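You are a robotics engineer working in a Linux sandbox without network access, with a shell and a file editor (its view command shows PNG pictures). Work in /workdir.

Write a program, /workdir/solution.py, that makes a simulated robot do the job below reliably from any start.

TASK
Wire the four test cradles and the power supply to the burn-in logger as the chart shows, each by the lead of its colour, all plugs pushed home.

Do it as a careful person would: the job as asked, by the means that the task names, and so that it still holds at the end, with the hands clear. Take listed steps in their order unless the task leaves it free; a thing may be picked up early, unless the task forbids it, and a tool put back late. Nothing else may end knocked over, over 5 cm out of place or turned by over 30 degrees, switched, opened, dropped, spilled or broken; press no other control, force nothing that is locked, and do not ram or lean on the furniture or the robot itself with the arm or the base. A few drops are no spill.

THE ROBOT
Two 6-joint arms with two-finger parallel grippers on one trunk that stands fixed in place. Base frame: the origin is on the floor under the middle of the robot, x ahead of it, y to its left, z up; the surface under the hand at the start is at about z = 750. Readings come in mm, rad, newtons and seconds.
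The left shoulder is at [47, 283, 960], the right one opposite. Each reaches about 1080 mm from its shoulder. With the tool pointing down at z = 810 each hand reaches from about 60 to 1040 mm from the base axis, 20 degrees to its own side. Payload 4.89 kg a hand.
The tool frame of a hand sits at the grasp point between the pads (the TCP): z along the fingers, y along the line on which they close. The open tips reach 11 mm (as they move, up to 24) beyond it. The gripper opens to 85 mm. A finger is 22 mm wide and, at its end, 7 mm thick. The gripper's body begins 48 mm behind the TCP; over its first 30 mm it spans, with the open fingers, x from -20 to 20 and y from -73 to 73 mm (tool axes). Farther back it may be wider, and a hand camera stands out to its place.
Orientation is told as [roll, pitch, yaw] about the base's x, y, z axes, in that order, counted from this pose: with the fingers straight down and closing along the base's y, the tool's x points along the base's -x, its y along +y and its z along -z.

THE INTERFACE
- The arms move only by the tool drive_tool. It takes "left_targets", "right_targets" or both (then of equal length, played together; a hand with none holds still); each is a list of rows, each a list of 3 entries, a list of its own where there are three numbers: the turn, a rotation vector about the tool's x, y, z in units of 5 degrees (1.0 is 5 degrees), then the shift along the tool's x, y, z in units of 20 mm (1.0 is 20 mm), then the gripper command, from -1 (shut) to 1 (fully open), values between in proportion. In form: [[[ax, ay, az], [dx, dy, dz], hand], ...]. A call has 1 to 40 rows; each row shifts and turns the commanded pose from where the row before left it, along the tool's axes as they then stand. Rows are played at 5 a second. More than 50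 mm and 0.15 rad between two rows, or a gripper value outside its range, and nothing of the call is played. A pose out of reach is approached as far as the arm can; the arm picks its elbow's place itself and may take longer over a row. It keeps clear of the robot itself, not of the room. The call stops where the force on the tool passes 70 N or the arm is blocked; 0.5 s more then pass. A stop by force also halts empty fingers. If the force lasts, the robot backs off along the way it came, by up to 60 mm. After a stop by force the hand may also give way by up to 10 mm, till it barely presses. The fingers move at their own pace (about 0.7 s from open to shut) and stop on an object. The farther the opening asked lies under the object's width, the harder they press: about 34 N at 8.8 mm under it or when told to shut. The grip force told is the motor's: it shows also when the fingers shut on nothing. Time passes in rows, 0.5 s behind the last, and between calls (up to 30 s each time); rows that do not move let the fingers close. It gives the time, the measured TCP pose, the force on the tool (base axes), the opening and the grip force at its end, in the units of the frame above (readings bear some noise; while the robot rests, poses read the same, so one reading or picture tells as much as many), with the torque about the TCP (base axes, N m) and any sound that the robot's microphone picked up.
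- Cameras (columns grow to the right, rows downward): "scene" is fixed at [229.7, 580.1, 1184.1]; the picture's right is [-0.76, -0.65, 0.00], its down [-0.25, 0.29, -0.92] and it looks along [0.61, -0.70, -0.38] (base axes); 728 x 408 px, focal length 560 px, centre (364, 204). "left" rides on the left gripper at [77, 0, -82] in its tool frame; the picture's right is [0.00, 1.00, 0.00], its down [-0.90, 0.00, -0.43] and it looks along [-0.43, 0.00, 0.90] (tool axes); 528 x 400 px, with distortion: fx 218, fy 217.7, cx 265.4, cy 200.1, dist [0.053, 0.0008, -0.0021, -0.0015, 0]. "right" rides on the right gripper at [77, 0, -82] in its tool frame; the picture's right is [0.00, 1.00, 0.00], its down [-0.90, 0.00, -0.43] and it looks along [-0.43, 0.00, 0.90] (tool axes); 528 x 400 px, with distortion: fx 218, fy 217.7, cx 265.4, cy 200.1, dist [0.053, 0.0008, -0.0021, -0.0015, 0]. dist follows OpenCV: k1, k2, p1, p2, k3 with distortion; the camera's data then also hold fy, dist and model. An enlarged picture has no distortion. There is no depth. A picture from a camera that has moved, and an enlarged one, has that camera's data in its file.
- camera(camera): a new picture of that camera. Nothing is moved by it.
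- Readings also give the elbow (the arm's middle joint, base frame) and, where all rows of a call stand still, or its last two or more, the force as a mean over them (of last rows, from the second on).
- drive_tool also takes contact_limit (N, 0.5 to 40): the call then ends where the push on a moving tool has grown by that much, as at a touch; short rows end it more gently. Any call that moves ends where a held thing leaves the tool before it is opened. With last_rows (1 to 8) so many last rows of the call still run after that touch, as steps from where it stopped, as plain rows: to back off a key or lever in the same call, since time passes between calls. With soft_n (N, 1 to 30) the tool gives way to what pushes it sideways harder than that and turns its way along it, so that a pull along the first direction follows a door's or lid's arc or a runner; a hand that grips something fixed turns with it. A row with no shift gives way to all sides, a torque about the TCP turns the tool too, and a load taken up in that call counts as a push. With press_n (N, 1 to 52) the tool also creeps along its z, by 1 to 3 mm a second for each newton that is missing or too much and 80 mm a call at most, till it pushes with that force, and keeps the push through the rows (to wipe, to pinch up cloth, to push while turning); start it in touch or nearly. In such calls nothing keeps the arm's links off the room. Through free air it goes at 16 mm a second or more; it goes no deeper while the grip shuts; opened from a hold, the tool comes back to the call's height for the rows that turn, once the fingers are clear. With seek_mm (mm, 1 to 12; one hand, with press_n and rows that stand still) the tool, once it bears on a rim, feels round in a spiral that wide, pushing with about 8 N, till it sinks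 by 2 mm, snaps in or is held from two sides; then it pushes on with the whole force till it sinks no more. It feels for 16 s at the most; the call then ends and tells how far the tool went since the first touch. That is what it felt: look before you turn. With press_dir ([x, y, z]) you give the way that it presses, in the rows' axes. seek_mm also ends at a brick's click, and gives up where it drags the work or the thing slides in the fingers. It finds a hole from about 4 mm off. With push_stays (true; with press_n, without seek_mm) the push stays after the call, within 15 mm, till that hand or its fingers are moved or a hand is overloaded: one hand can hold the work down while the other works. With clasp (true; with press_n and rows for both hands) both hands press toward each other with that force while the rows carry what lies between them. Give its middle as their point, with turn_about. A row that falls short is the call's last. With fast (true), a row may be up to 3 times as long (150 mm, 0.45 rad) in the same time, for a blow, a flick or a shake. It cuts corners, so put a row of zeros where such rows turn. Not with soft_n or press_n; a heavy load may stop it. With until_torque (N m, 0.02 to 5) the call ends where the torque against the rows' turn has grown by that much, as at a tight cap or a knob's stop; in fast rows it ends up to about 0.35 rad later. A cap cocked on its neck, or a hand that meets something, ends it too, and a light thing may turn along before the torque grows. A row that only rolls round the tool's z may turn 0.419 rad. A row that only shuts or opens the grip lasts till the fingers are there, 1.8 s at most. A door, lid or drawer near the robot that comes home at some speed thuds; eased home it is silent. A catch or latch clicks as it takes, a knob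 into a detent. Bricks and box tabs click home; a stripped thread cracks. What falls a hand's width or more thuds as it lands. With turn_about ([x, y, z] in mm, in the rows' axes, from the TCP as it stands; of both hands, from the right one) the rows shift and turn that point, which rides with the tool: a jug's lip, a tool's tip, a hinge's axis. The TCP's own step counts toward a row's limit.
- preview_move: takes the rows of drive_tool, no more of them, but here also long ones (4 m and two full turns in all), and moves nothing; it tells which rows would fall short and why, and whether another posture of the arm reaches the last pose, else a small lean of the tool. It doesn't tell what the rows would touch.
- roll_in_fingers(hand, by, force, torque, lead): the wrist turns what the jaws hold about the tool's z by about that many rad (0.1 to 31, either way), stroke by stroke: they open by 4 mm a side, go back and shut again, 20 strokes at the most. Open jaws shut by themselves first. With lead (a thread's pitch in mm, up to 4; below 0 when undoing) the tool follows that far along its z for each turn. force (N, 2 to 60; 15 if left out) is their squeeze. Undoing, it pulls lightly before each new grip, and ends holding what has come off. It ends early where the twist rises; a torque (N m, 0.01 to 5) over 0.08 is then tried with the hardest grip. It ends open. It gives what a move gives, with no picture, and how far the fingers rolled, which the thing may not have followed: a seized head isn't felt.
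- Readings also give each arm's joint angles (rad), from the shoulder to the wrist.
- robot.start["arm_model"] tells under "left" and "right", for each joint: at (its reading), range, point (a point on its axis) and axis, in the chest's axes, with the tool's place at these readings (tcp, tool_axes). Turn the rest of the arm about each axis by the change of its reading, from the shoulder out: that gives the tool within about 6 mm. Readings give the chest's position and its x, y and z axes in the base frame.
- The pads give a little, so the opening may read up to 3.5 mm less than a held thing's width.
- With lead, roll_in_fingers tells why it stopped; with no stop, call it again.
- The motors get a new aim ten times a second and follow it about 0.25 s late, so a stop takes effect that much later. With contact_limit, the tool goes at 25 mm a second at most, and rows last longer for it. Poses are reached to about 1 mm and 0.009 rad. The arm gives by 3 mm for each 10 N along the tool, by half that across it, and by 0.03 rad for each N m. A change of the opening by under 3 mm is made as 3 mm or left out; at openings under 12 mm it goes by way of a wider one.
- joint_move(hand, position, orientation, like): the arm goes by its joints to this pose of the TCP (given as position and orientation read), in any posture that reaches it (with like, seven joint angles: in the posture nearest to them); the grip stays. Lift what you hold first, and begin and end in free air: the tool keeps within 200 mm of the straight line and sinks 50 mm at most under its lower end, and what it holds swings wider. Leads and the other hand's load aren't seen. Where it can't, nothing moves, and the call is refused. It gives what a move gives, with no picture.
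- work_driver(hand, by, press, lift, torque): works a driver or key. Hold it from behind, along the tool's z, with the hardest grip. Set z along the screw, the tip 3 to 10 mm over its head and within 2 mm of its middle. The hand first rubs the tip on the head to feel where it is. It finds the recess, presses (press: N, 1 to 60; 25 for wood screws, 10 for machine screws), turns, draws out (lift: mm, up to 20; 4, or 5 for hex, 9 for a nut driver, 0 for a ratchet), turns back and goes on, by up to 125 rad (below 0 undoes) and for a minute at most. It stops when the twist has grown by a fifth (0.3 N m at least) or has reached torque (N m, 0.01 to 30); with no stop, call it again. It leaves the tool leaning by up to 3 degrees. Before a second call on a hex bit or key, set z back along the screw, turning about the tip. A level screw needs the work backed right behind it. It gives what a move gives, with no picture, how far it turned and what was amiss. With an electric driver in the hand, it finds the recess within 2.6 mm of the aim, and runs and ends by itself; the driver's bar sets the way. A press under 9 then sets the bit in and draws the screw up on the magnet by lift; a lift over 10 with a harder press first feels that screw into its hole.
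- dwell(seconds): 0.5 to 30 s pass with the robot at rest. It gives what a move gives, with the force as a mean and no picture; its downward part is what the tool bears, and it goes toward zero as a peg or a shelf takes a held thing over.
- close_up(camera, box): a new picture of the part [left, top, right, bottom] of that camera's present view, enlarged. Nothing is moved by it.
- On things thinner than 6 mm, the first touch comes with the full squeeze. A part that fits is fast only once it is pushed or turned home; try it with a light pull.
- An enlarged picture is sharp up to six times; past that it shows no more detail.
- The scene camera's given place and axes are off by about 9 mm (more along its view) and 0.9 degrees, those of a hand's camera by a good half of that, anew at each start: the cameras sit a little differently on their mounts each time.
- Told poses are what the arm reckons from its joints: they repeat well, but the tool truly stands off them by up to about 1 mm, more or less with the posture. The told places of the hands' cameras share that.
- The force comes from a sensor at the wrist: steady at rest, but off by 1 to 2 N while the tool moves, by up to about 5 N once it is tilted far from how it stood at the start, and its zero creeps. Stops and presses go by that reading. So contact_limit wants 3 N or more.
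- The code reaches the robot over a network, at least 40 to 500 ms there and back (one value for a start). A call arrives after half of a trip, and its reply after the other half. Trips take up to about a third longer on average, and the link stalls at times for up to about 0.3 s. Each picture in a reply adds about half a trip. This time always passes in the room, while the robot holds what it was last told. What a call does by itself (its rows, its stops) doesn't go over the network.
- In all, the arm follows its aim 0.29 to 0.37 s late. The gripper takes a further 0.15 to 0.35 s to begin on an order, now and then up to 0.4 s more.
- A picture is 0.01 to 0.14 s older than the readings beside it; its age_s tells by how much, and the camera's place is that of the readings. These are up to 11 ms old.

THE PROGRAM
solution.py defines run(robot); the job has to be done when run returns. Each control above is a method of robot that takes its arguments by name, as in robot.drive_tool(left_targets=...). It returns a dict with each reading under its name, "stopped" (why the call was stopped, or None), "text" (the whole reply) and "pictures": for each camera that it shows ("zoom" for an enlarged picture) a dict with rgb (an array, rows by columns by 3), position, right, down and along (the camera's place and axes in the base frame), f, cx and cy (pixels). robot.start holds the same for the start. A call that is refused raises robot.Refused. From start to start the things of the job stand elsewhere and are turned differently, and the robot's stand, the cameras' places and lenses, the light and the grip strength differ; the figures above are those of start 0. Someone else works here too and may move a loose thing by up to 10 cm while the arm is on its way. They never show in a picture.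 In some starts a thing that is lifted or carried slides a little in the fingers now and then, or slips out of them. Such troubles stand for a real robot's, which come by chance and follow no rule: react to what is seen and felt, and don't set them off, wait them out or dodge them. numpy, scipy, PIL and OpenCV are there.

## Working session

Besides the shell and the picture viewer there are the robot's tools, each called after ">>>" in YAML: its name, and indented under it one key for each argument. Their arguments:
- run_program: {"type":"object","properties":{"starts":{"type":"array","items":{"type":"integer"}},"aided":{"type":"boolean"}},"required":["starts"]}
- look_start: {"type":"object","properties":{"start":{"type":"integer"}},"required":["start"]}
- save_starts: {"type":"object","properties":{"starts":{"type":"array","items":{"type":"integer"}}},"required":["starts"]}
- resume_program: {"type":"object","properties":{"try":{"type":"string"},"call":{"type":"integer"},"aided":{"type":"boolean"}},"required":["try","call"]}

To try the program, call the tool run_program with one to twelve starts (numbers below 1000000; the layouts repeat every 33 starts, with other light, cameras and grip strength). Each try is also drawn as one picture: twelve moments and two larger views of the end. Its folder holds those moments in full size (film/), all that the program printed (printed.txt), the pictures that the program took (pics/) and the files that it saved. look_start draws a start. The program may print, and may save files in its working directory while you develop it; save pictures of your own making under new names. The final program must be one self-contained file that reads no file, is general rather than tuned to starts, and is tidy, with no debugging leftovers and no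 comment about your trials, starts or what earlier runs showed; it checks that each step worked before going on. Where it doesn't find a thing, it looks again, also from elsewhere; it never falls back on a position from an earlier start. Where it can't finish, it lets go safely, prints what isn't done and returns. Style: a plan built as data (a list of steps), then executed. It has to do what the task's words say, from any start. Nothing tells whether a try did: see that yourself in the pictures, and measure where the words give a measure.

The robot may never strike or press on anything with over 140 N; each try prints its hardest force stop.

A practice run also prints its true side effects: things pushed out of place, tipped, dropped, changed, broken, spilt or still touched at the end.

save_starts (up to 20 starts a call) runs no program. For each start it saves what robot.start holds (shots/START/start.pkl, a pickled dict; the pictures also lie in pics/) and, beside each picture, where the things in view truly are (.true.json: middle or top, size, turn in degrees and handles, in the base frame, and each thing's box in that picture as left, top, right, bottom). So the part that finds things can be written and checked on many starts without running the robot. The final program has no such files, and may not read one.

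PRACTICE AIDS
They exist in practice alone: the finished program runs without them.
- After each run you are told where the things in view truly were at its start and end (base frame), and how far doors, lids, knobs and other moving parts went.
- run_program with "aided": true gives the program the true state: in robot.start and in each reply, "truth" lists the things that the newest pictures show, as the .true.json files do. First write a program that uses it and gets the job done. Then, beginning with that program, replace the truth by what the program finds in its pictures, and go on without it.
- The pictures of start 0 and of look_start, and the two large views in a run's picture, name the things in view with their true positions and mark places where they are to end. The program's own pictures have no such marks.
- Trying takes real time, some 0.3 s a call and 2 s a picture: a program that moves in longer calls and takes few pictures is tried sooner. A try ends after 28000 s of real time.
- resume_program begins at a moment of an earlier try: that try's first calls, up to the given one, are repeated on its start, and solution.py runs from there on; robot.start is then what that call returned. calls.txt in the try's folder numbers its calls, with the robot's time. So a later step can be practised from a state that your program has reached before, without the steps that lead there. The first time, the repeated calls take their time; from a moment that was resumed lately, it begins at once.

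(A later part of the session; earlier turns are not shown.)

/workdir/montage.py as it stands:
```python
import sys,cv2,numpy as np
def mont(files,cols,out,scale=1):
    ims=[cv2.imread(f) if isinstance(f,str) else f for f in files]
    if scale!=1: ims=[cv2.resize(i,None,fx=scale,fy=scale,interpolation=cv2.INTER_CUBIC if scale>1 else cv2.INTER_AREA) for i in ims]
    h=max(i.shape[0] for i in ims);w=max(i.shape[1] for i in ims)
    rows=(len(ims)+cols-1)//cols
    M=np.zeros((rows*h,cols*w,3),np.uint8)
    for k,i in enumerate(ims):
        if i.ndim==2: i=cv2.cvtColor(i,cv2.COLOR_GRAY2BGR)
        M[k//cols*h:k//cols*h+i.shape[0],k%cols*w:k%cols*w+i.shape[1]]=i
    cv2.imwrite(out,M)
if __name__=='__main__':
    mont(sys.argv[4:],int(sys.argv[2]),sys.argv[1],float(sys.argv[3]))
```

View /workdir/v/a.png

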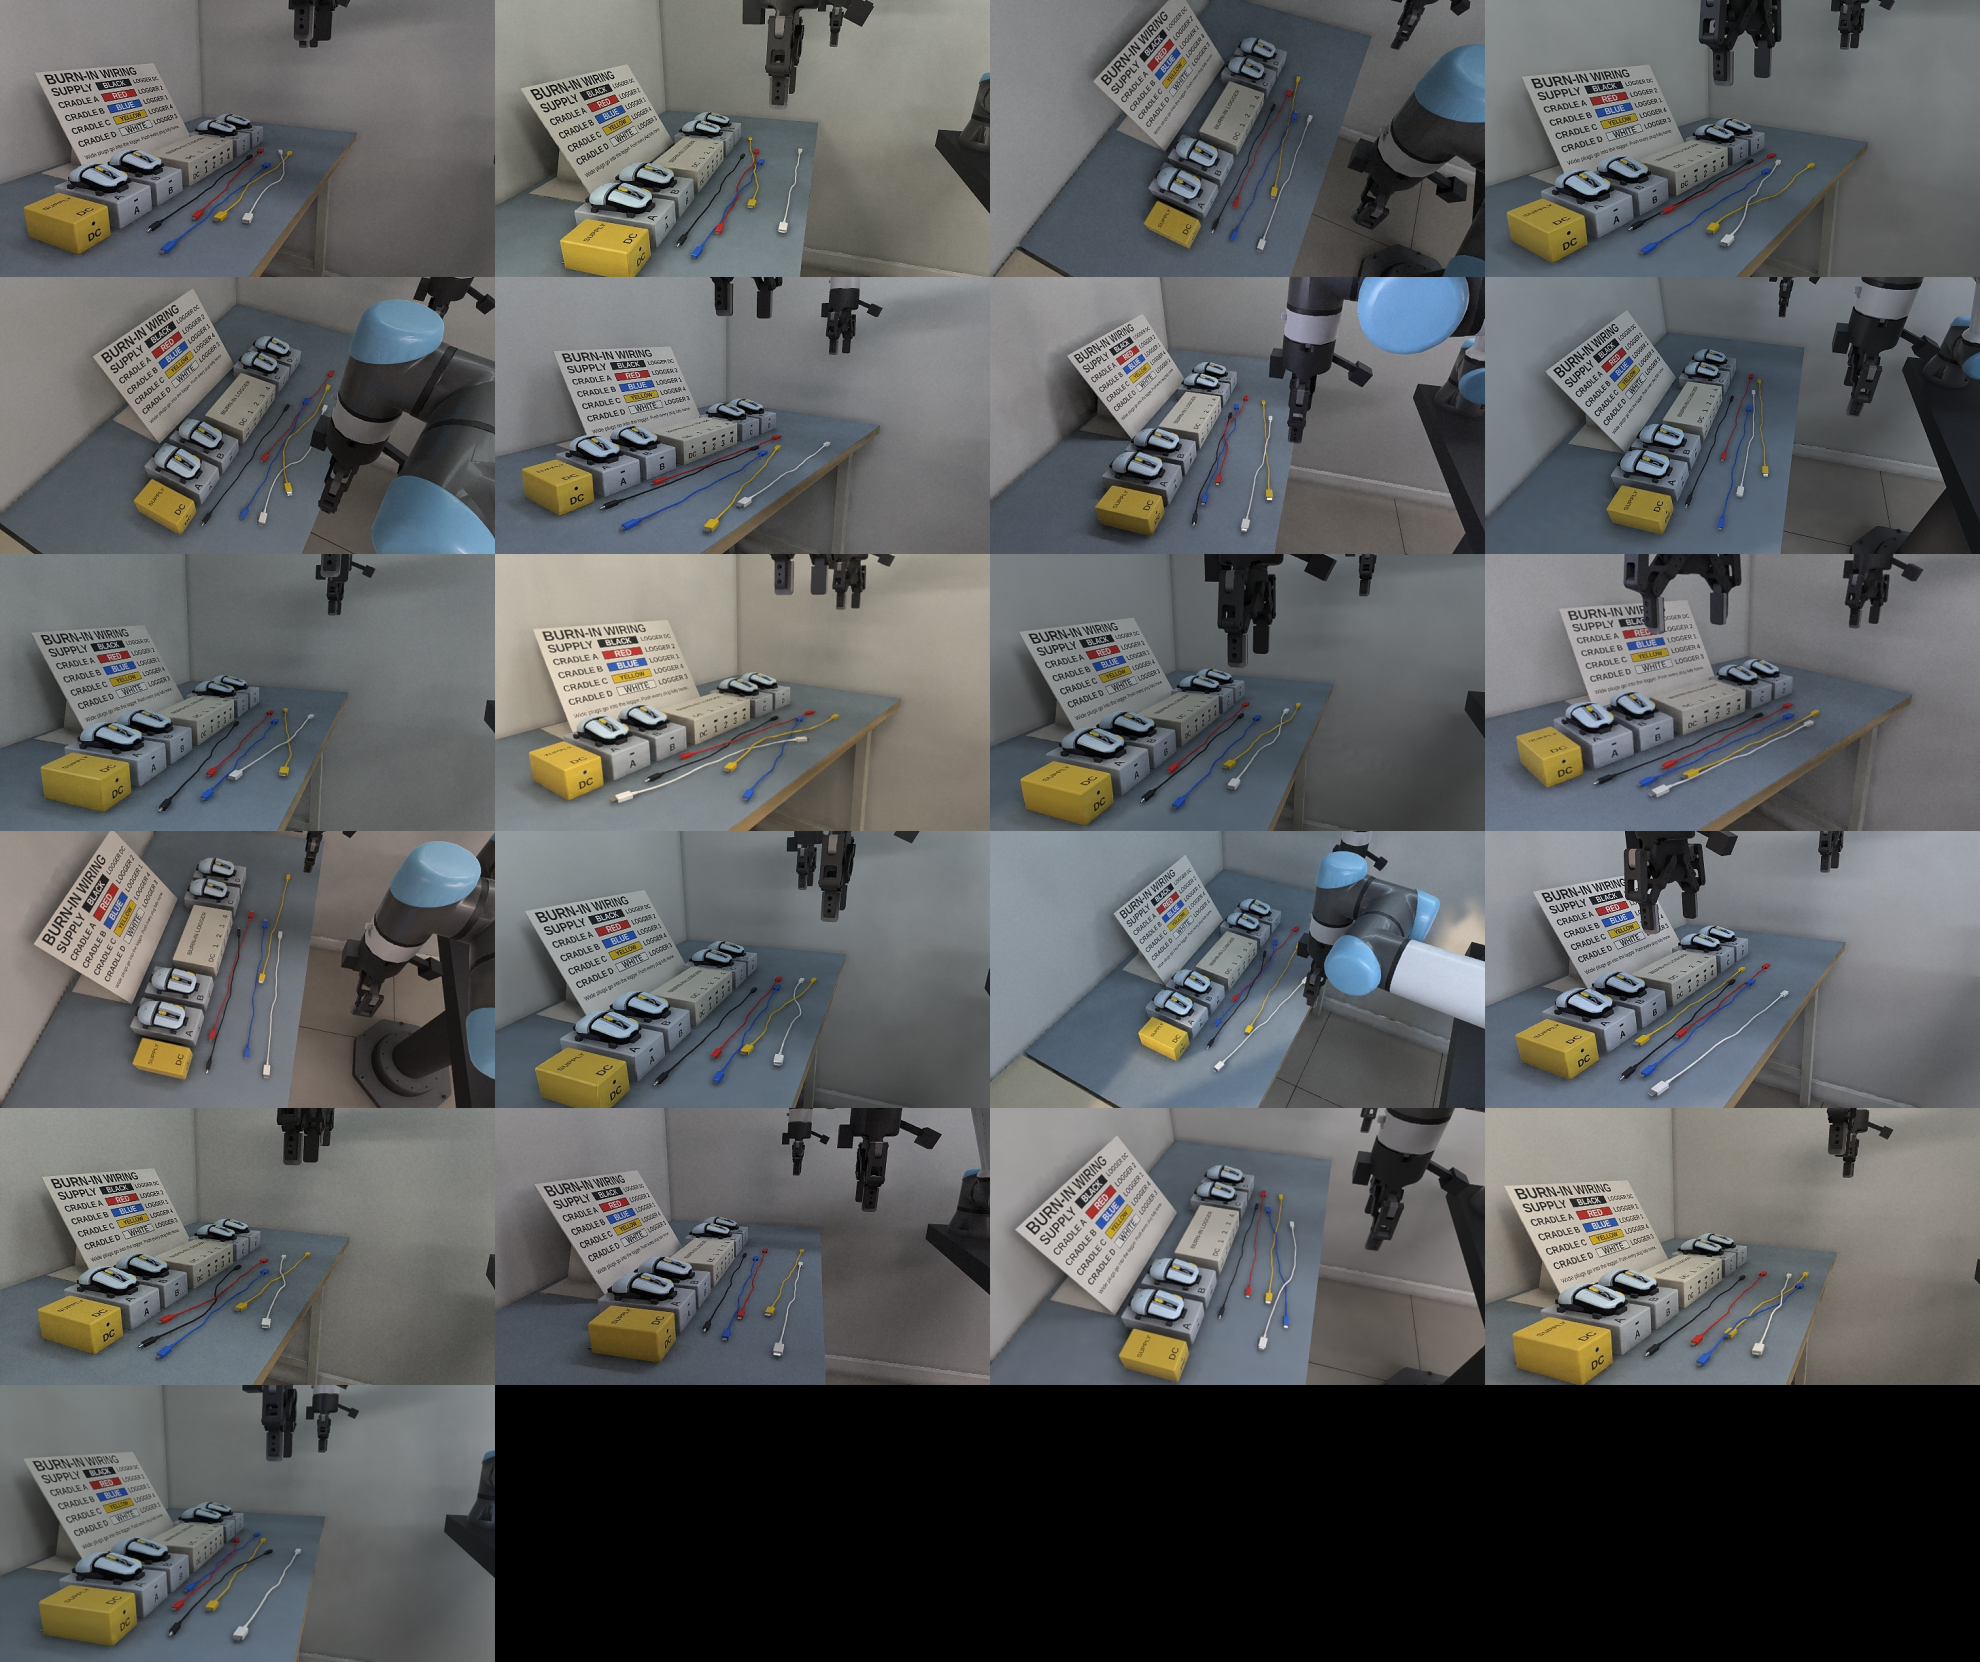

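```bash
cd /workdir; mkdir -p dev; cat > dev/base.py <<'E'
import math, pickle, time
import cv2
import numpy as np
from scipy.spatial.transform import Rotation as Rot
np.set_printoptions(precision=2, suppress=True, linewidth=160)
DOWN = np.diag([-1.0, 1.0, -1.0])
def att(yaw=0.0, pitch=0.0, roll=0.0):
    return Rot.from_euler('xyz', [roll, pitch, yaw], degrees=True).as_matrix() @ DOWN
class Bot:
    def __init__(s, robot):
        s.r = robot; s.last = dict(robot.start); s.grip = {'left': 1.0, 'right': 1.0}; s.n = 0
    def pose(s, h):
        return np.array(s.last[h + '_position'], float), Rot.from_euler('xyz', s.last[h + '_orientation']).as_matrix() @ DOWN
    def rows(s, h, way, step=40.0, turn=0.13):
        p, R = s.pose(h); out = []
        for q, Q in way:
            q = p if q is None else np.array(q, float); Q = R if Q is None else Q
            rv = Rot.from_matrix(R.T @ Q).as_rotvec()
            n = max(1, math.ceil(np.linalg.norm(q - p) / step), math.ceil(np.linalg.norm(rv) / turn))
            d = (q - p) / n; dR = Rot.from_rotvec(rv / n).as_matrix()
            for i in range(n):
                out.append([list(np.degrees(rv / n) / 5), list(R.T @ d / 20), s.grip[h]]); R = R @ dR
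            p = q
        return out
    def drive(s, h, rows, **k):
        for i in range(0, len(rows), 40):
            r = s.r.drive_tool(**{h + '_targets': [[[float(v) for v in a], [float(v) for v in b], float(g)] for a, b, g in rows[i:i + 40]]}, **k)
            s.last.update(r)
        s.show(h, r)
        return r
    def show(s, h, r):
        print(h, 't', r['clock'], r[h + '_position'], np.degrees(r[h + '_orientation']), 'F', r[h + '_wrist_force'], 'T', r[h + '_torque'], 'gap', r[h + '_finger_gap'], r[h + '_grasp_force'], r['stopped'], [l for l in r['text'].split('\n') if not l.startswith(('left_', 'right_', 'chest', 'clock'))], list(r.get('pictures', {})))
    def go(s, h, p=None, R=None, gap=None, step=40.0, hold=0, **k):
        if gap is not None: s.grip[h] = gap / 42.5 - 1
        rows = s.rows(h, [(p, R)], step) + [[[0, 0, 0], [0, 0, 0], s.grip[h]]] * hold
        return s.drive(h, rows, **k)
    def save(s, name, pic):
        pickle.dump(dict(pic, readings={k: v for k, v in s.last.items() if k not in ('pictures', 'arm_model')}), open(name + '.pkl', 'wb'))
        return pic
    def cam(s, c, name):
        r = s.r.camera(camera=c); s.last.update({k: v for k, v in r.items()})
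        return s.save(name, r['pictures'][c])
    def zoom(s, c, box, name):
        r = s.r.close_up(camera=c, box=[int(v) for v in box]); s.last.update(r)
        return s.save(name, r['pictures']['zoom'])
E
cat > dev/e1.py <<'E'
def run(robot):
    b = Bot(robot)
    t0=time.time()
    r = b.go('left', [629, 174, 850], att(0)); print(r['text']); print(r.keys())
    r = b.go('left', [629, 174, 800], att(90))
    b.cam('left', 'a'); z = b.zoom('left', [200, 130, 330, 260], 'b'); print({k: (v if k != 'rgb' else v.shape) for k, v in z.items()})
    z = b.zoom('left', [0, 0, 528, 400], 'b2'); print({k: (v if k != 'rgb' else v.shape) for k, v in z.items()})
    z = b.zoom('left', [220, 180, 308, 246], 'b3'); print({k: (v if k != 'rgb' else v.shape) for k, v in z.items()})
    b.go('left', [700, 174, 830], att(0))
    b.go('left', [800, 0, 810], att(0, -30))
    b.cam('left', 'c'); b.zoom('left', [150, 100, 380, 300], 'd'); b.zoom('left', [220, 150, 308, 238], 'e')
    b.go('left', [800, 210, 810], att(0, -30))
    b.cam('left', 'f'); b.zoom('left', [150, 100, 380, 300], 'g')
    print(time.time()-t0)
E
cat dev/base.py dev/e1.py > solution.py
```

```text
(no output)
```

>>> run_program:
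  starts: [0]
  aided: true

```text
start 0: the program ran to its end; ended at 14 s after 14 calls; force stops 0; side effects: none; picture: runs/003_start0/film.png
truly, at the start (base frame, mm): black lead middle [814.0, 78.0, 752.0]; round black plug middle [809.0, 299.0, 754.0], turned 1.0 degrees; round black plug middle [820.0, -144.0, 754.0], turned -179.0 degrees; red lead middle [782.0, 10.0, 752.0]; narrow red plug middle [781.0, 230.0, 754.0], turned 0.0 degrees; wide red plug middle [782.0, -211.0, 754.0], turned -180.0 degrees; blue lead middle [731.0, 3.0, 752.0]; narrow blue plug middle [736.0, 223.0, 754.0], turned -1.0 degrees; wide blue plug middle [725.0, -219.0, 754.0], turned 179.0 degrees; yellow lead middle [699.0, -151.0, 752.0]; wide yellow plug middle [712.0, 70.0, 754.0], turned -3.0 degrees; narrow yellow plug middle [686.0, -371.0, 754.0], turned 177.0 degrees; white lead middle [632.0, -48.0, 752.0]; wide white plug middle [629.0, 174.0, 754.0], turned 1.0 degrees; narrow white plug middle [636.0, -268.0, 754.0], turned -179.0 degrees; scroll wheel middle [920.0, -255.0, 830.0], turned to -0.0 degrees (shut 0.0, open 360.0)
truly, at the end (base frame, mm): black lead middle [814.0, 78.0, 752.0]; round black plug middle [809.0, 299.0, 754.0], turned 1.0 degrees; round black plug middle [820.0, -144.0, 754.0], turned -179.0 degrees; red lead middle [782.0, 10.0, 752.0]; narrow red plug middle [781.0, 230.0, 754.0], turned 0.0 degrees; wide red plug middle [782.0, -211.0, 754.0], turned -180.0 degrees; blue lead middle [731.0, 3.0, 752.0]; narrow blue plug middle [736.0, 223.0, 754.0], turned -1.0 degrees; wide blue plug middle [725.0, -219.0, 754.0], turned 179.0 degrees; yellow lead middle [699.0, -151.0, 752.0]; wide yellow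 plug middle [712.0, 70.0, 754.0], turned -3.0 degrees; narrow yellow plug middle [686.0, -371.0, 754.0], turned 177.0 degrees; white lead middle [632.0, -48.0, 752.0]; wide white plug middle [629.0, 174.0, 754.0], turned 1.0 degrees; narrow white plug middle [636.0, -268.0, 754.0], turned -179.0 degrees; scroll wheel middle [921.0, 210.0, 830.0], turned to -0.0 degrees (shut 0.0, open 360.0)
truly, parts that move: scroll wheel turns from 0 (shut) to 360 (open) degrees: -0 at the start, -0 to -0 on the way, -0 at the end; left mouse button turns from 0 (shut) to 1 (open) degrees: -0 at the start, -0 to -0 on the way, -0 at the end
.01, 0.0, 0.02]
left_finger_gap: 85.1
left_grasp_force: 0.1
left_joint angles: [0.19, 0.483, 0.0, 1.758, 2.241, 1.571, 0.188]
left_elbow: [252.9, 376.2, 1336.0]
right_position: [676.5, -261.9, 1065.1]
right_orientation: [0.0, 0.0, -0.002]
right_wrist_force: [0.2, -0.4, -0.1]
right_torque: [0.04, 0.03, 0.0]
right_finger_gap: 85.1
right_grasp_force: 0.1
right_joint angles: [0.038, 0.321, 0.0, 1.393, 1.714, 1.571, 0.04]
right_elbow: [194.0, -408.0, 1363.1]
left joints allow a turn about the tool's z of: [3.142, -2.793]
chest position: [-0.0, -0.1, 960.1]
chest axes: [[1.0, 0.0, 0.0], [0.0, 1.0, 0.0], [0.0, 0.0, 1.0]]
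dict_keys(['stopped', 'text', 'clock', 'left_position', 'left_orientation', 'left_wrist_force', 'left_torque', 'left_finger_gap', 'left_grasp_force', 'left_joint angles', 'left_elbow', 'right_position', 'right_orientation', 'right_wrist_force', 'right_torque', 'right_finger_gap', 'right_grasp_force', 'right_joint angles', 'right_elbow', "left joints allow a turn about the tool's z of", 'chest position', 'chest axes', 'truth', 'pictures'])
left t 5.4 [629.1, 173.2, 799.6] [ 0.23  0.11 90.01] F [-0.2, 0.3, 0.1] T [-0.05, -0.03, -0.01] gap 85.1 0.0 None ["left joints allow a turn about the tool's z of: [4.712, -1.222]"] []
{'position': array([629.5,  97.6, 881.8]), 'right': array([-1.,  0.,  0.]), 'down': array([0.  , 0.9 , 0.43]), 'along': array([-0.  ,  0.43, -0.9 ]), 'f': 672.1, 'cx': 264.9, 'cy': 214.6, 'age_s': 0.1, 'rgb': (399, 528, 3)}
{'position': array([629.5,  97.6, 881.8]), 'right': array([-1.,  0.,  0.]), 'down': array([0.  , 0.9 , 0.43]), 'along': array([-0.  ,  0.43, -0.9 ]), 'f': 226.3, 'cx': 264.1, 'cy': 198.6, 'age_s': 0.103, 'rgb': (399, 528, 3)}
{'position': array([629.5,  97.6, 881.8]), 'right': array([-1.,  0.,  0.]), 'down': array([0.  , 0.9 , 0.43]), 'along': array([-0.  ,  0.43, -0.9 ]), 'f': 1311.1, 'cx': 271.9, 'cy': 121.8, 'age_s': 0.097, 'rgb': (399, 528, 3)}
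left t 9.6 [700.3, 174.5, 830.1] [-0.11  0.    0.11] F [0.0, 0.2, 0.0] T [-0.02, -0.02, 0.0] gap 85.1 0.1 None ["left joints allow a turn about the tool's z of: [3.142, -2.793]"] []
left t 11.6 [799.3, -0.2, 811.5] [  0.11 -29.79   0.11] F [3.4, 1.0, 1.4] T [-0.11, 0.48, -0.07] gap 85.1 0.0 None ["left joints allow a turn about the tool's z of: [3.316, -2.618]"] []
left t 14.1 [801.1, 210.6, 808.9] [ -0.17 -30.19   0.11] F [3.3, 0.9, 0.8] T [-0.09, 0.42, -0.07] gap 85.1 0.1 None ["left joints allow a turn about the tool's z of: [3.142, -2.967]"] []
13.10166049003601
```

```bash
cd /workdir; ls runs/003_start0 runs/003_start0/*/; cat runs/003_start0/calls.txt | cut -c1-200; cat > pk.py <<'E'
import sys,pickle,cv2
from montage import mont
ims=[]
for f in sys.argv[3:]:
    im=cv2.cvtColor(pickle.load(open(f,'rb'))['rgb'],cv2.COLOR_RGB2BGR); cv2.putText(im,f.split('/')[-1][:-4],(4,16),0,0.55,(0,255,0),1); ims.append(im)
mont(ims,int(sys.argv[1]),'v/a.png',float(sys.argv[2]))
E
D=runs/003_start0; python3 pk.py 3 1.1 $(find $D -name "*.pkl" | sort)
```

```text
runs/003_start0:
a.pkl
b.pkl
b2.pkl
b3.pkl
c.pkl
calls.txt
d.pkl
e.pkl
f.pkl
film
film.png
g.pkl
pics
printed.txt
solution.py

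runs/003_start0/film/:
00_0s.png
01_0s.png
02_5s.png
03_5s.png
04_5s.png
05_5s.png
06_12s.png
07_12s.png
08_12s.png
09_12s.png
10_14s.png
11_14s.png

runs/003_start0/pics/:
000_left.json
000_left.png
000_right.json
000_right.png
000_scene.json
000_scene.png
004_left.json
004_left.png
005_zoom.json
005_zoom.png
006_zoom.json
006_zoom.png
007_zoom.json
007_zoom.png
011_left.json
011_left.png
012_zoom.json
012_zoom.png
013_zoom.json
013_zoom.png
015_left.json
015_left.png
016_zoom.json
016_zoom.png
1 1.9 s drive_tool
2 5.4 s drive_tool
3 5.5 s camera
4 5.8 s close_up
5 6.0 s close_up
6 6.2 s close_up
7 9.6 s drive_tool
8 11.6 s drive_tool
9 11.7 s camera
10 11.9 s close_up
11 12.0 s close_up
12 14.1 s drive_tool
13 14.2 s camera
14 14.3 s close_up
```

View /workdir/v/a.png

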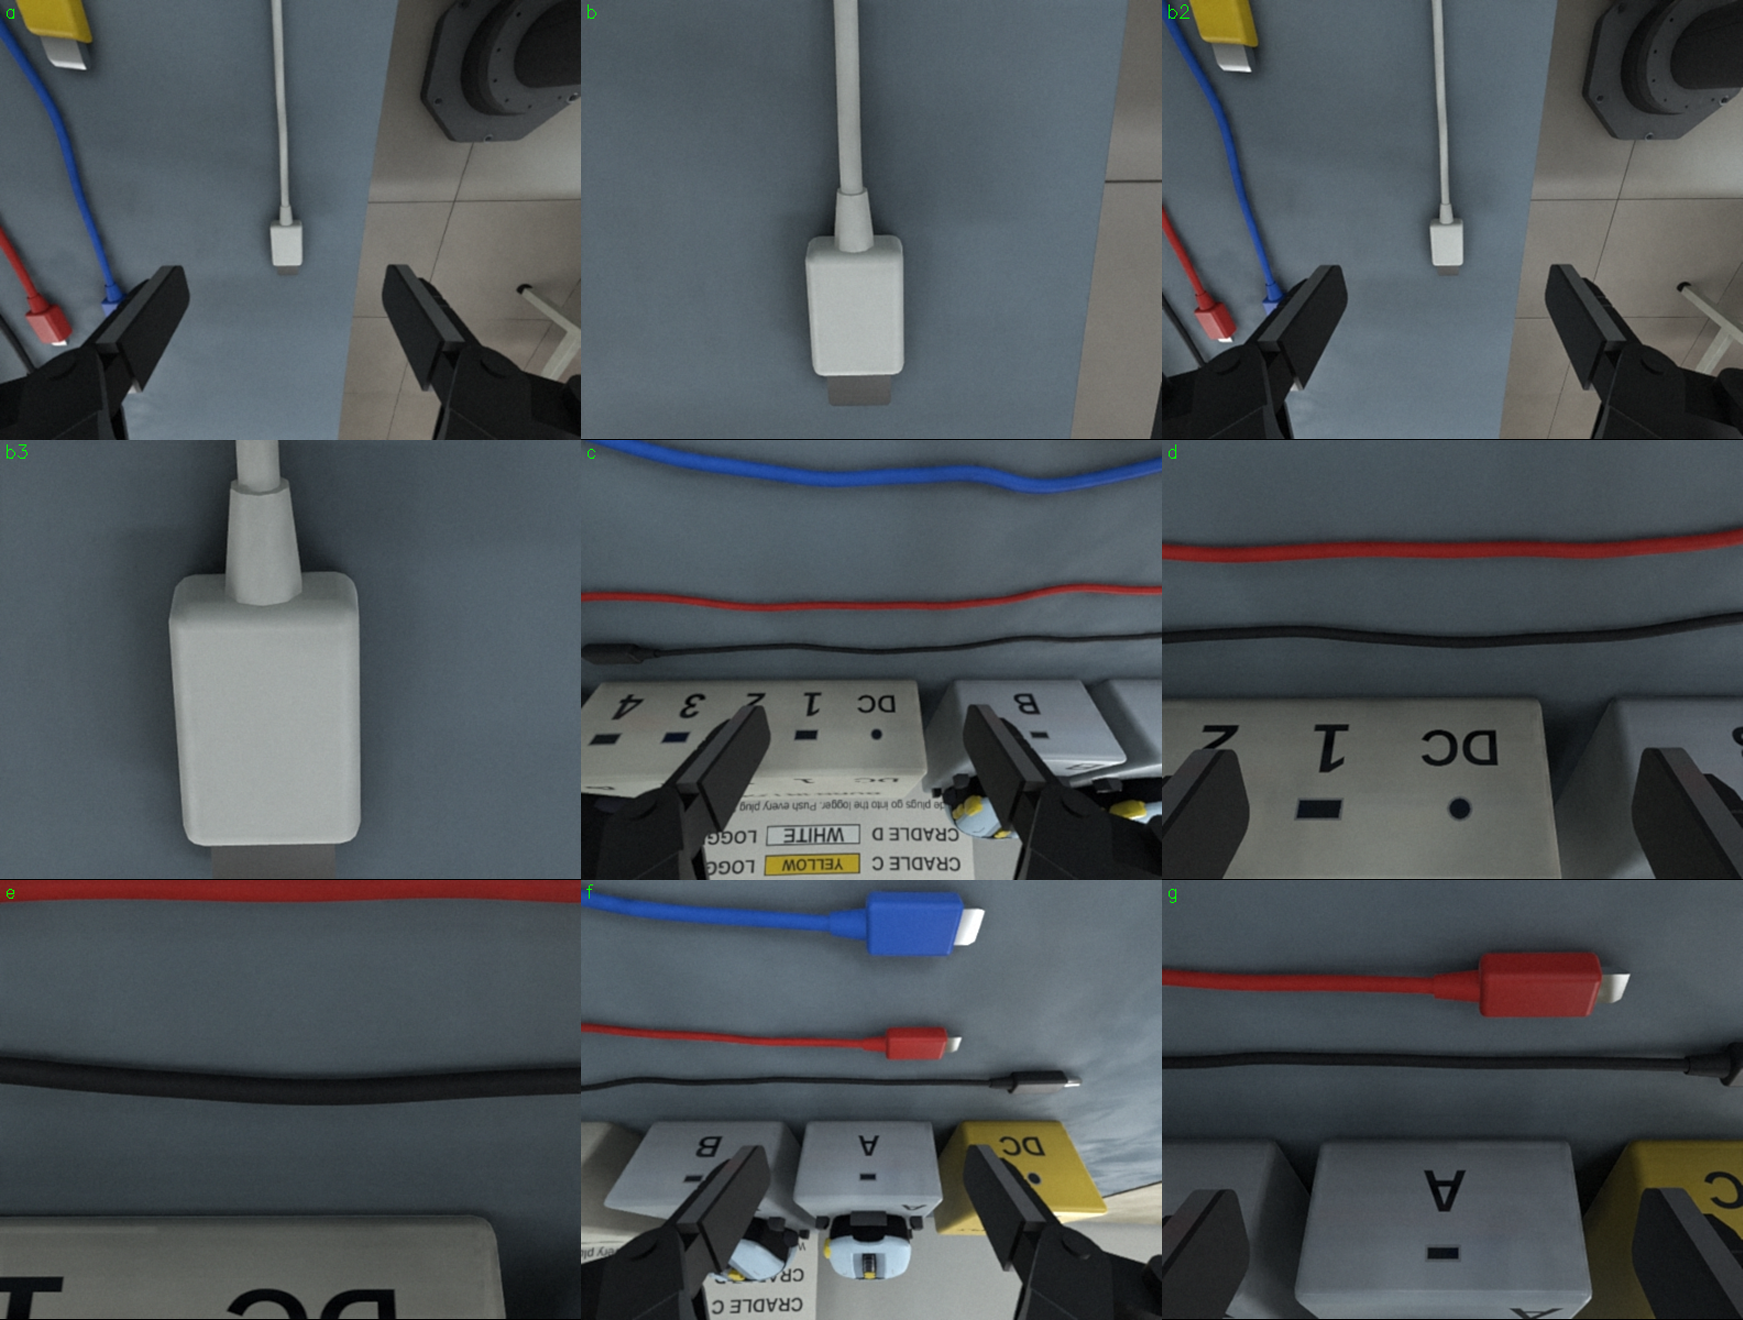

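```bash
cd /workdir; cat > dev/e2.py <<'E'
def run(robot):
    b = Bot(robot)
    t0=time.time()
    h='left'
    b.go(h, [700, 174, 900], att(0), gap=85)
    k=0
    for p,R in [([790,60,830],att(0,-20)),([790,-40,830],att(0,-20)),([800,20,830],att(40,-10)),([800,20,830],att(-40,-10)),([760,20,850],att(0,-45)),([820,20,840],att(0,0)),([790,20,850],att(0,-20,25)),([790,20,850],att(0,-20,-25)),([790,220,830],att(0,-20))]:
        b.go(h,p,R,hold=2)
        b.cam(h,f'c{k}'); b.zoom(h,[132,130,396,330],f'z{k}'); k+=1
    b.go(h, [680, 330, 820], att(0), gap=85)
    for g in (85,50,30,17,11,0):
        b.go(h, gap=g, hold=6)
        b.zoom(h,[132,150,396,350],f'g{g}')
    print('small moves')
    z=[0,0,0]
    for d in ([0,0,0],[0,0,0],[.3,0,0],[.3,0,0],[.3,0,0],[-.3,0,0],[-.3,0,0],[-.3,0,0],[0,.3,0],[0,.3,0],[0,.3,0],[0,-.3,0],[0,-.3,0],[0,-.3,0],[0,0,.3],[0,0,.3],[0,0,.3],[0,0,-.3],[0,0,-.3],[0,0,-.3],[0,0,5],[0,0,0],[0,0,-5],[0,0,0]):
        print(d,end=' '); b.drive(h,[[z,np.array(d)/20,b.grip[h]]])
    print('touch')
    for g in (0,17,30):
        b.go(h,[680,330,785],att(0),gap=g,hold=5)
        b.go(h,[680,330,765],step=1.0,contact_limit=4)
        b.go(h,hold=3)
        for i in range(4): b.drive(h,[[z,[0,0,-.025],b.grip[h]]]+[[z,z,b.grip[h]]]*2)
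    b.go(h,[680,330,850])
    print(time.time()-t0)
E
cat dev/base.py dev/e2.py > solution.py
```

```text
(no output)
```

>>> run_program:
  starts: [0]

```text
start 0: the program ran to its end; ended at 106 s after 87 calls; force stops 0; side effects: none; picture: runs/004_start0/film.png
truly, at the start (base frame, mm): black lead middle [814.0, 78.0, 752.0]; round black plug middle [809.0, 299.0, 754.0], turned 1.0 degrees; round black plug middle [820.0, -144.0, 754.0], turned -179.0 degrees; red lead middle [782.0, 10.0, 752.0]; narrow red plug middle [781.0, 230.0, 754.0], turned 0.0 degrees; wide red plug middle [782.0, -211.0, 754.0], turned -180.0 degrees; blue lead middle [731.0, 3.0, 752.0]; narrow blue plug middle [736.0, 223.0, 754.0], turned -1.0 degrees; wide blue plug middle [725.0, -219.0, 754.0], turned 179.0 degrees; yellow lead middle [699.0, -151.0, 752.0]; wide yellow plug middle [712.0, 70.0, 754.0], turned -3.0 degrees; narrow yellow plug middle [686.0, -371.0, 754.0], turned 177.0 degrees; white lead middle [632.0, -48.0, 752.0]; wide white plug middle [629.0, 174.0, 754.0], turned 1.0 degrees; narrow white plug middle [636.0, -268.0, 754.0], turned -179.0 degrees; scroll wheel middle [920.0, -255.0, 830.0], turned to -0.0 degrees (shut 0.0, open 360.0)
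truly, at the end (base frame, mm): black lead middle [814.0, 78.0, 752.0]; round black plug middle [809.0, 299.0, 754.0], turned 1.0 degrees; round black plug middle [820.0, -144.0, 754.0], turned -179.0 degrees; red lead middle [782.0, 10.0, 752.0]; narrow red plug middle [781.0, 230.0, 754.0], turned 0.0 degrees; wide red plug middle [782.0, -211.0, 754.0], turned -180.0 degrees; blue lead middle [731.0, 3.0, 752.0]; narrow blue plug middle [736.0, 223.0, 754.0], turned -1.0 degrees; wide blue plug middle [725.0, -219.0, 754.0], turned 179.0 degrees; yellow lead middle [699.0, -151.0, 752.0]; wide yellow plug middle [712.0, 70.0, 754.0], turned -3.0 degrees; narrow yellow plug middle [686.0, -371.0, 754.0], turned 177.0 degrees; white lead middle [632.0, -48.0, 752.0]; wide white plug middle [629.0, 174.0, 754.0], turned 1.0 degrees; narrow white plug middle [636.0, -268.0, 754.0], turned -179.0 degrees; right mouse button middle [929.0, 228.0, 833.0], turned to -0.0 degrees (shut 0.0, open 1.0)
truly, parts that move: scroll wheel turns from 0 (shut) to 360 (open) degrees: -0 at the start, -0 to -0 on the way, -0 at the end; left mouse button turns from 0 (shut) to 1 (open) degrees: -0 at the start, -0 to -0 on the way, -0 at the end; right mouse button turns from 0 (shut) to 1 (open) degrees: -0 at the start, -0 to -0 on the way, -0 at the end
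0.11] F [0.2, 0.1, 0.3] T [-0.03, 0.02, 0.0] gap 16.8 0.0 None ["left joints allow a turn about the tool's z of: [2.967, -3.142]"] []
left t 90.2 [679.9, 329.6, 775.3] [ 0.29 -0.29 -0.11] F [0.0, 0.0, 0.0] T [0.0, 0.0, 0.0] gap 16.8 0.0 None ["left joints allow a turn about the tool's z of: [2.967, -3.142]"] []
left t 91.5 [679.9, 329.7, 775.3] [ 0.29 -0.29 -0.11] F [0.0, 0.0, -0.1] T [0.02, -0.02, -0.01] gap 16.8 0.1 None ["left joints allow a turn about the tool's z of: [2.967, -3.142]"] []
left t 92.9 [679.8, 329.9, 776.4] [ 0.29 -0.29 -0.11] F [-0.2, 0.0, -0.1] T [0.0, -0.05, 0.0] gap 16.8 0.0 None ["left joints allow a turn about the tool's z of: [2.967, -3.142]"] []
left t 94.8 [679.9, 330.0, 784.7] [-0.11  0.   -0.11] F [-0.2, 0.4, -0.2] T [-0.05, -0.03, 0.0] gap 29.9 0.1 None ["left joints allow a turn about the tool's z of: [2.967, -3.142]"] []
left t 98.2 [679.7, 329.8, 773.5] [-0.11  0.   -0.11] F [-0.3, 0.0, 0.4] T [0.02, -0.06, 0.0] gap 29.9 0.0 stopped in row 14 (left hand): the force on the tool changed by as much as was asked; the commanded pose now lies on the row's line, as far along as the tool got ["left joints allow a turn about the tool's z of: [2.967, -3.142]", "stopped in row 14 (left hand): the force on the tool changed by as much as was asked; the commanded pose now lies on the row's line, as far along as the tool got"] []
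left t 99.8 [679.7, 329.9, 773.5] [-0.11  0.   -0.11] F [-0.1, 0.0, 0.2] T [0.01, -0.02, -0.01] gap 29.9 0.1 None ["left joints allow a turn about the tool's z of: [2.967, -3.142]"] []
left t 101.1 [679.8, 329.9, 773.5] [-0.11  0.   -0.11] F [-0.1, -0.2, 0.1] T [0.04, -0.02, 0.0] gap 29.9 0.1 None ["left joints allow a turn about the tool's z of: [2.967, -3.142]"] []
left t 102.5 [679.9, 329.8, 774.7] [-0.11  0.   -0.11] F [0.0, -0.2, -0.4] T [0.03, -0.02, 0.0] gap 29.9 0.0 None ["left joints allow a turn about the tool's z of: [2.967, -3.142]"] []
left t 103.8 [679.8, 329.8, 774.7] [-0.11  0.   -0.11] F [0.0, -0.1, -0.5] T [0.02, -0.01, 0.0] gap 29.9 0.1 None ["left joints allow a turn about the tool's z of: [2.967, -3.142]"] []
left t 105.2 [679.9, 329.9, 775.6] [-0.11  0.   -0.11] F [-0.3, 0.1, -0.4] T [-0.01, -0.08, 0.0] gap 29.9 0.1 None ["left joints allow a turn about the tool's z of: [2.967, -3.142]"] []
left t 106.3 [679.6, 329.8, 850.1] [-0.11  0.   -0.11] F [0.0, -0.3, -0.3] T [0.04, -0.01, 0.0] gap 29.9 0.1 None ["left joints allow a turn about the tool's z of: [2.967, -3.142]"] []
86.82208395004272
```

```bash
cd /workdir; D=runs/004_start0; sed 's/\["left joints.*//' $D/printed.txt | cut -c1-130 | sed 's/left t//; s/ T \[[^]]*\]//' | head -62; python3 pk.py 5 0.75 $D/z?.pkl $D/g{85,50,30,17,11,0}.pkl
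```

```text
 1.7 [699.8, 174.5, 900.3] [0.11 0.11 0.  ] F [-0.1, 0.2, 0.2] gap 85.1 0.1 None 
 3.9 [789.5, 59.7, 830.1] [  0.   -20.23   0.11] F [2.4, 1.3, 0.6] gap 85.1 0.0 None 
 6.0 [789.7, -40.2, 829.3] [  0.11 -20.    -0.4 ] F [2.6, 1.1, 0.7] gap 85.1 0.3 None 
 8.7 [800.0, 20.4, 830.6] [-0.23 -9.68 40.22] F [1.3, 0.7, -0.2] gap 85.1 0.1 None 
 12.4 [800.0, 20.0, 829.6] [  0.23  -9.68 -39.82] F [1.0, 0.7, 0.3] gap 85.1 0.1 None 
 15.7 [760.3, 20.7, 849.9] [ -0.4  -44.98   0.11] F [5.5, 1.4, 1.5] gap 85.1 0.0 None 
 18.6 [819.9, 19.9, 839.6] [0.29 0.   0.  ] F [0.2, 0.2, -0.3] gap 85.1 0.0 None 
 21.1 [790.2, 19.5, 850.9] [ 24.52 -20.11  -0.11] F [2.9, 0.4, 0.2] gap 85.1 0.2 None 
 24.0 [790.1, 20.5, 849.4] [-24.81 -19.88   0.23] F [1.8, 0.9, 1.2] gap 85.1 0.1 None 
 26.7 [790.2, 219.9, 830.1] [  0.11 -19.88   0.11] F [2.1, 0.8, 0.5] gap 85.1 0.0 None 
 28.6 [680.6, 330.7, 819.9] [-0.17 -0.11 -0.11] F [0.2, 0.1, -0.2] gap 85.1 0.0 None 
 30.7 [680.6, 330.6, 819.9] [-0.06  0.   -0.11] F [0.2, 0.0, 0.1] gap 85.1 0.1 None 
 33.7 [680.6, 330.6, 819.9] [-0.11  0.11 -0.11] F [0.1, -0.2, -0.3] gap 50.4 0.1 None 
 36.7 [680.6, 330.6, 819.9] [-0.11  0.11 -0.11] F [0.3, 0.0, -0.3] gap 30.4 0.1 None 
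 39.4 [680.6, 330.6, 819.9] [-0.11  0.11 -0.11] F [0.3, -0.3, -0.4] gap 17.2 0.1 None 
 42.2 [680.6, 330.6, 819.9] [-0.11  0.11 -0.11] F [0.3, 0.0, -0.3] gap 11.3 0.1 None 
 44.9 [680.6, 330.6, 819.9] [-0.11  0.11 -0.11] F [0.3, 0.0, -0.3] gap 0.0 24.5 None 
small moves
[0, 0, 0]  46.0 [680.6, 330.6, 819.9] [-0.11  0.11 -0.11] F [0.4, 0.0, -0.4] gap 0.0 24.0 None 
[0, 0, 0]  47.0 [680.6, 330.6, 819.9] [-0.11  0.11 -0.11] F [0.4, 0.1, 0.0] gap 0.0 25.1 None 
[0.3, 0, 0]  48.0 [680.6, 330.6, 819.9] [-0.11  0.11 -0.11] F [0.6, -0.1, -0.4] gap 0.0 24.8 None 
[0.3, 0, 0]  48.9 [679.5, 330.6, 820.0] [-0.11  0.   -0.11] F [0.3, 0.1, -0.1] gap 0.0 24.8 None 
[0.3, 0, 0]  49.9 [679.5, 330.6, 819.9] [-0.11  0.11 -0.11] F [0.3, 0.0, -0.2] gap 0.0 24.8 None 
[-0.3, 0, 0]  50.9 [679.5, 330.6, 819.9] [-0.11  0.11 -0.11] F [0.0, 0.1, -0.6] gap 0.0 24.6 None 
[-0.3, 0, 0]  51.8 [679.5, 330.5, 819.9] [-0.11  0.11 -0.11] F [0.4, 0.0, -0.1] gap 0.0 24.9 None 
[-0.3, 0, 0]  52.8 [679.5, 330.6, 819.9] [-0.11  0.11 -0.11] F [0.1, 0.0, -0.4] gap 0.0 24.8 None 
[0, 0.3, 0]  53.8 [680.3, 331.1, 819.9] [-0.11  0.11 -0.11] F [0.4, -0.3, -0.3] gap 0.0 24.6 None 
[0, 0.3, 0]  54.7 [680.3, 331.1, 819.9] [-0.11  0.11 -0.11] F [0.0, -0.4, -0.1] gap 0.0 25.0 None 
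[0, 0.3, 0]  55.7 [680.3, 331.1, 819.9] [-0.11  0.11 -0.11] F [0.1, -0.2, -0.2] gap 0.0 25.1 None 
[0, -0.3, 0]  56.7 [680.3, 331.1, 819.9] [-0.11  0.11 -0.11] F [0.4, -0.2, -0.1] gap 0.0 24.2 None 
[0, -0.3, 0]  57.6 [680.3, 331.1, 819.9] [-0.11  0.11 -0.11] F [0.3, -0.1, 0.2] gap 0.0 24.7 None 
[0, -0.3, 0]  58.6 [680.3, 331.1, 819.9] [-0.11  0.11 -0.11] F [0.3, -0.1, -0.1] gap 0.0 24.4 None 
[0, 0, 0.3]  59.5 [680.3, 331.1, 819.9] [-0.11  0.11 -0.11] F [0.0, -0.5, -0.3] gap 0.0 24.8 None 
[0, 0, 0.3]  60.5 [680.3, 331.1, 819.9] [-0.11  0.11 -0.11] F [0.4, -0.3, -0.1] gap 0.0 24.4 None 
[0, 0, 0.3]  61.5 [681.0, 330.3, 818.9] [-0.11  0.   -0.11] F [0.3, -0.2, -0.3] gap 0.0 24.4 None 
[0, 0, -0.3]  62.4 [681.0, 330.4, 818.8] [-0.11  0.11 -0.11] F [0.3, -0.3, -0.2] gap 0.0 24.7 None 
[0, 0, -0.3]  63.4 [681.0, 330.3, 819.6] [-0.11  0.11 -0.11] F [0.4, -0.4, 0.2] gap 0.0 24.6 None 
[0, 0, -0.3]  64.4 [681.0, 330.3, 819.7] [-0.11  0.11 -0.11] F [0.4, -0.3, 0.1] gap 0.0 24.6 None 
[0, 0, 5]  65.3 [680.6, 329.7, 814.7] [-0.11  0.   -0.11] F [0.3, 0.2, 0.1] gap 0.0 24.8 None 
[0, 0, 0]  66.3 [680.8, 329.9, 814.9] [-0.11  0.   -0.11] F [0.3, -0.2, -0.1] gap 0.0 24.5 None 
[0, 0, -5]  67.3 [680.0, 330.2, 819.9] [-0.11  0.11 -0.11] F [-0.2, -0.2, -0.8] gap 0.0 25.0 None 
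[0, 0, 0]  68.2 [680.1, 330.3, 820.0] [-0.11  0.11 -0.11] F [-0.3, -0.1, -0.6] gap 0.0 24.5 None 
touch
 70.2 [680.5, 330.2, 785.2] [-0.11  0.   -0.11] F [0.2, 0.0, 0.2] gap 0.0 24.5 None 
 73.7 [680.6, 330.3, 773.7] [-0.11  0.11 -0.11] F [0.2, -0.6, 0.3] gap 0.0 24.5 stopped in row 15 (left 
 75.3 [680.6, 330.3, 773.7] [-0.11  0.11 -0.11] F [0.0, 0.0, 0.0] gap 0.0 25.0 None 
 76.7 [680.6, 330.3, 773.7] [-0.11  0.   -0.11] F [-0.2, -0.3, 0.1] gap 0.0 24.3 None 
 78.0 [680.7, 330.4, 775.0] [-0.11  0.   -0.11] F [0.0, -0.4, -0.2] gap 0.0 24.9 None 
 79.4 [680.7, 330.4, 774.9] [-0.11  0.11 -0.11] F [-0.1, -0.1, -0.4] gap 0.0 24.8 None 
 80.8 [680.7, 330.3, 775.9] [-0.11  0.   -0.11] F [-0.1, 0.0, -0.2] gap 0.0 25.2 None 
 82.8 [679.7, 329.3, 785.2] [ 0.29 -0.29 -0.11] F [0.3, 0.1, -0.7] gap 16.8 0.2 None 
 85.9 [680.1, 329.6, 774.3] [ 0.17 -0.29 -0.11] F [0.2, 0.0, 0.3] gap 16.8 0.0 stopped in row 13 (left 
 87.5 [680.1, 329.6, 774.3] [ 0.29 -0.29 -0.11] F [-0.1, 0.3, 0.4] gap 16.8 0.0 None 
 88.8 [680.1, 329.6, 774.3] [ 0.29 -0.29 -0.11] F [0.2, 0.1, 0.3] gap 16.8 0.0 None 
 90.2 [679.9, 329.6, 775.3] [ 0.29 -0.29 -0.11] F [0.0, 0.0, 0.0] gap 16.8 0.0 None 
 91.5 [679.9, 329.7, 775.3] [ 0.29 -0.29 -0.11] F [0.0, 0.0, -0.1] gap 16.8 0.1 None 
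 92.9 [679.8, 329.9, 776.4] [ 0.29 -0.29 -0.11] F [-0.2, 0.0, -0.1] gap 16.8 0.0 None 
 94.8 [679.9, 330.0, 784.7] [-0.11  0.   -0.11] F [-0.2, 0.4, -0.2] gap 29.9 0.1 None 
 98.2 [679.7, 329.8, 773.5] [-0.11  0.   -0.11] F [-0.3, 0.0, 0.4] gap 29.9 0.0 stopped in row 14 (left
 99.8 [679.7, 329.9, 773.5] [-0.11  0.   -0.11] F [-0.1, 0.0, 0.2] gap 29.9 0.1 None 
 101.1 [679.8, 329.9, 773.5] [-0.11  0.   -0.11] F [-0.1, -0.2, 0.1] gap 29.9 0.1 None 
 102.5 [679.9, 329.8, 774.7] [-0.11  0.   -0.11] F [0.0, -0.2, -0.4] gap 29.9 0.0 None 
```

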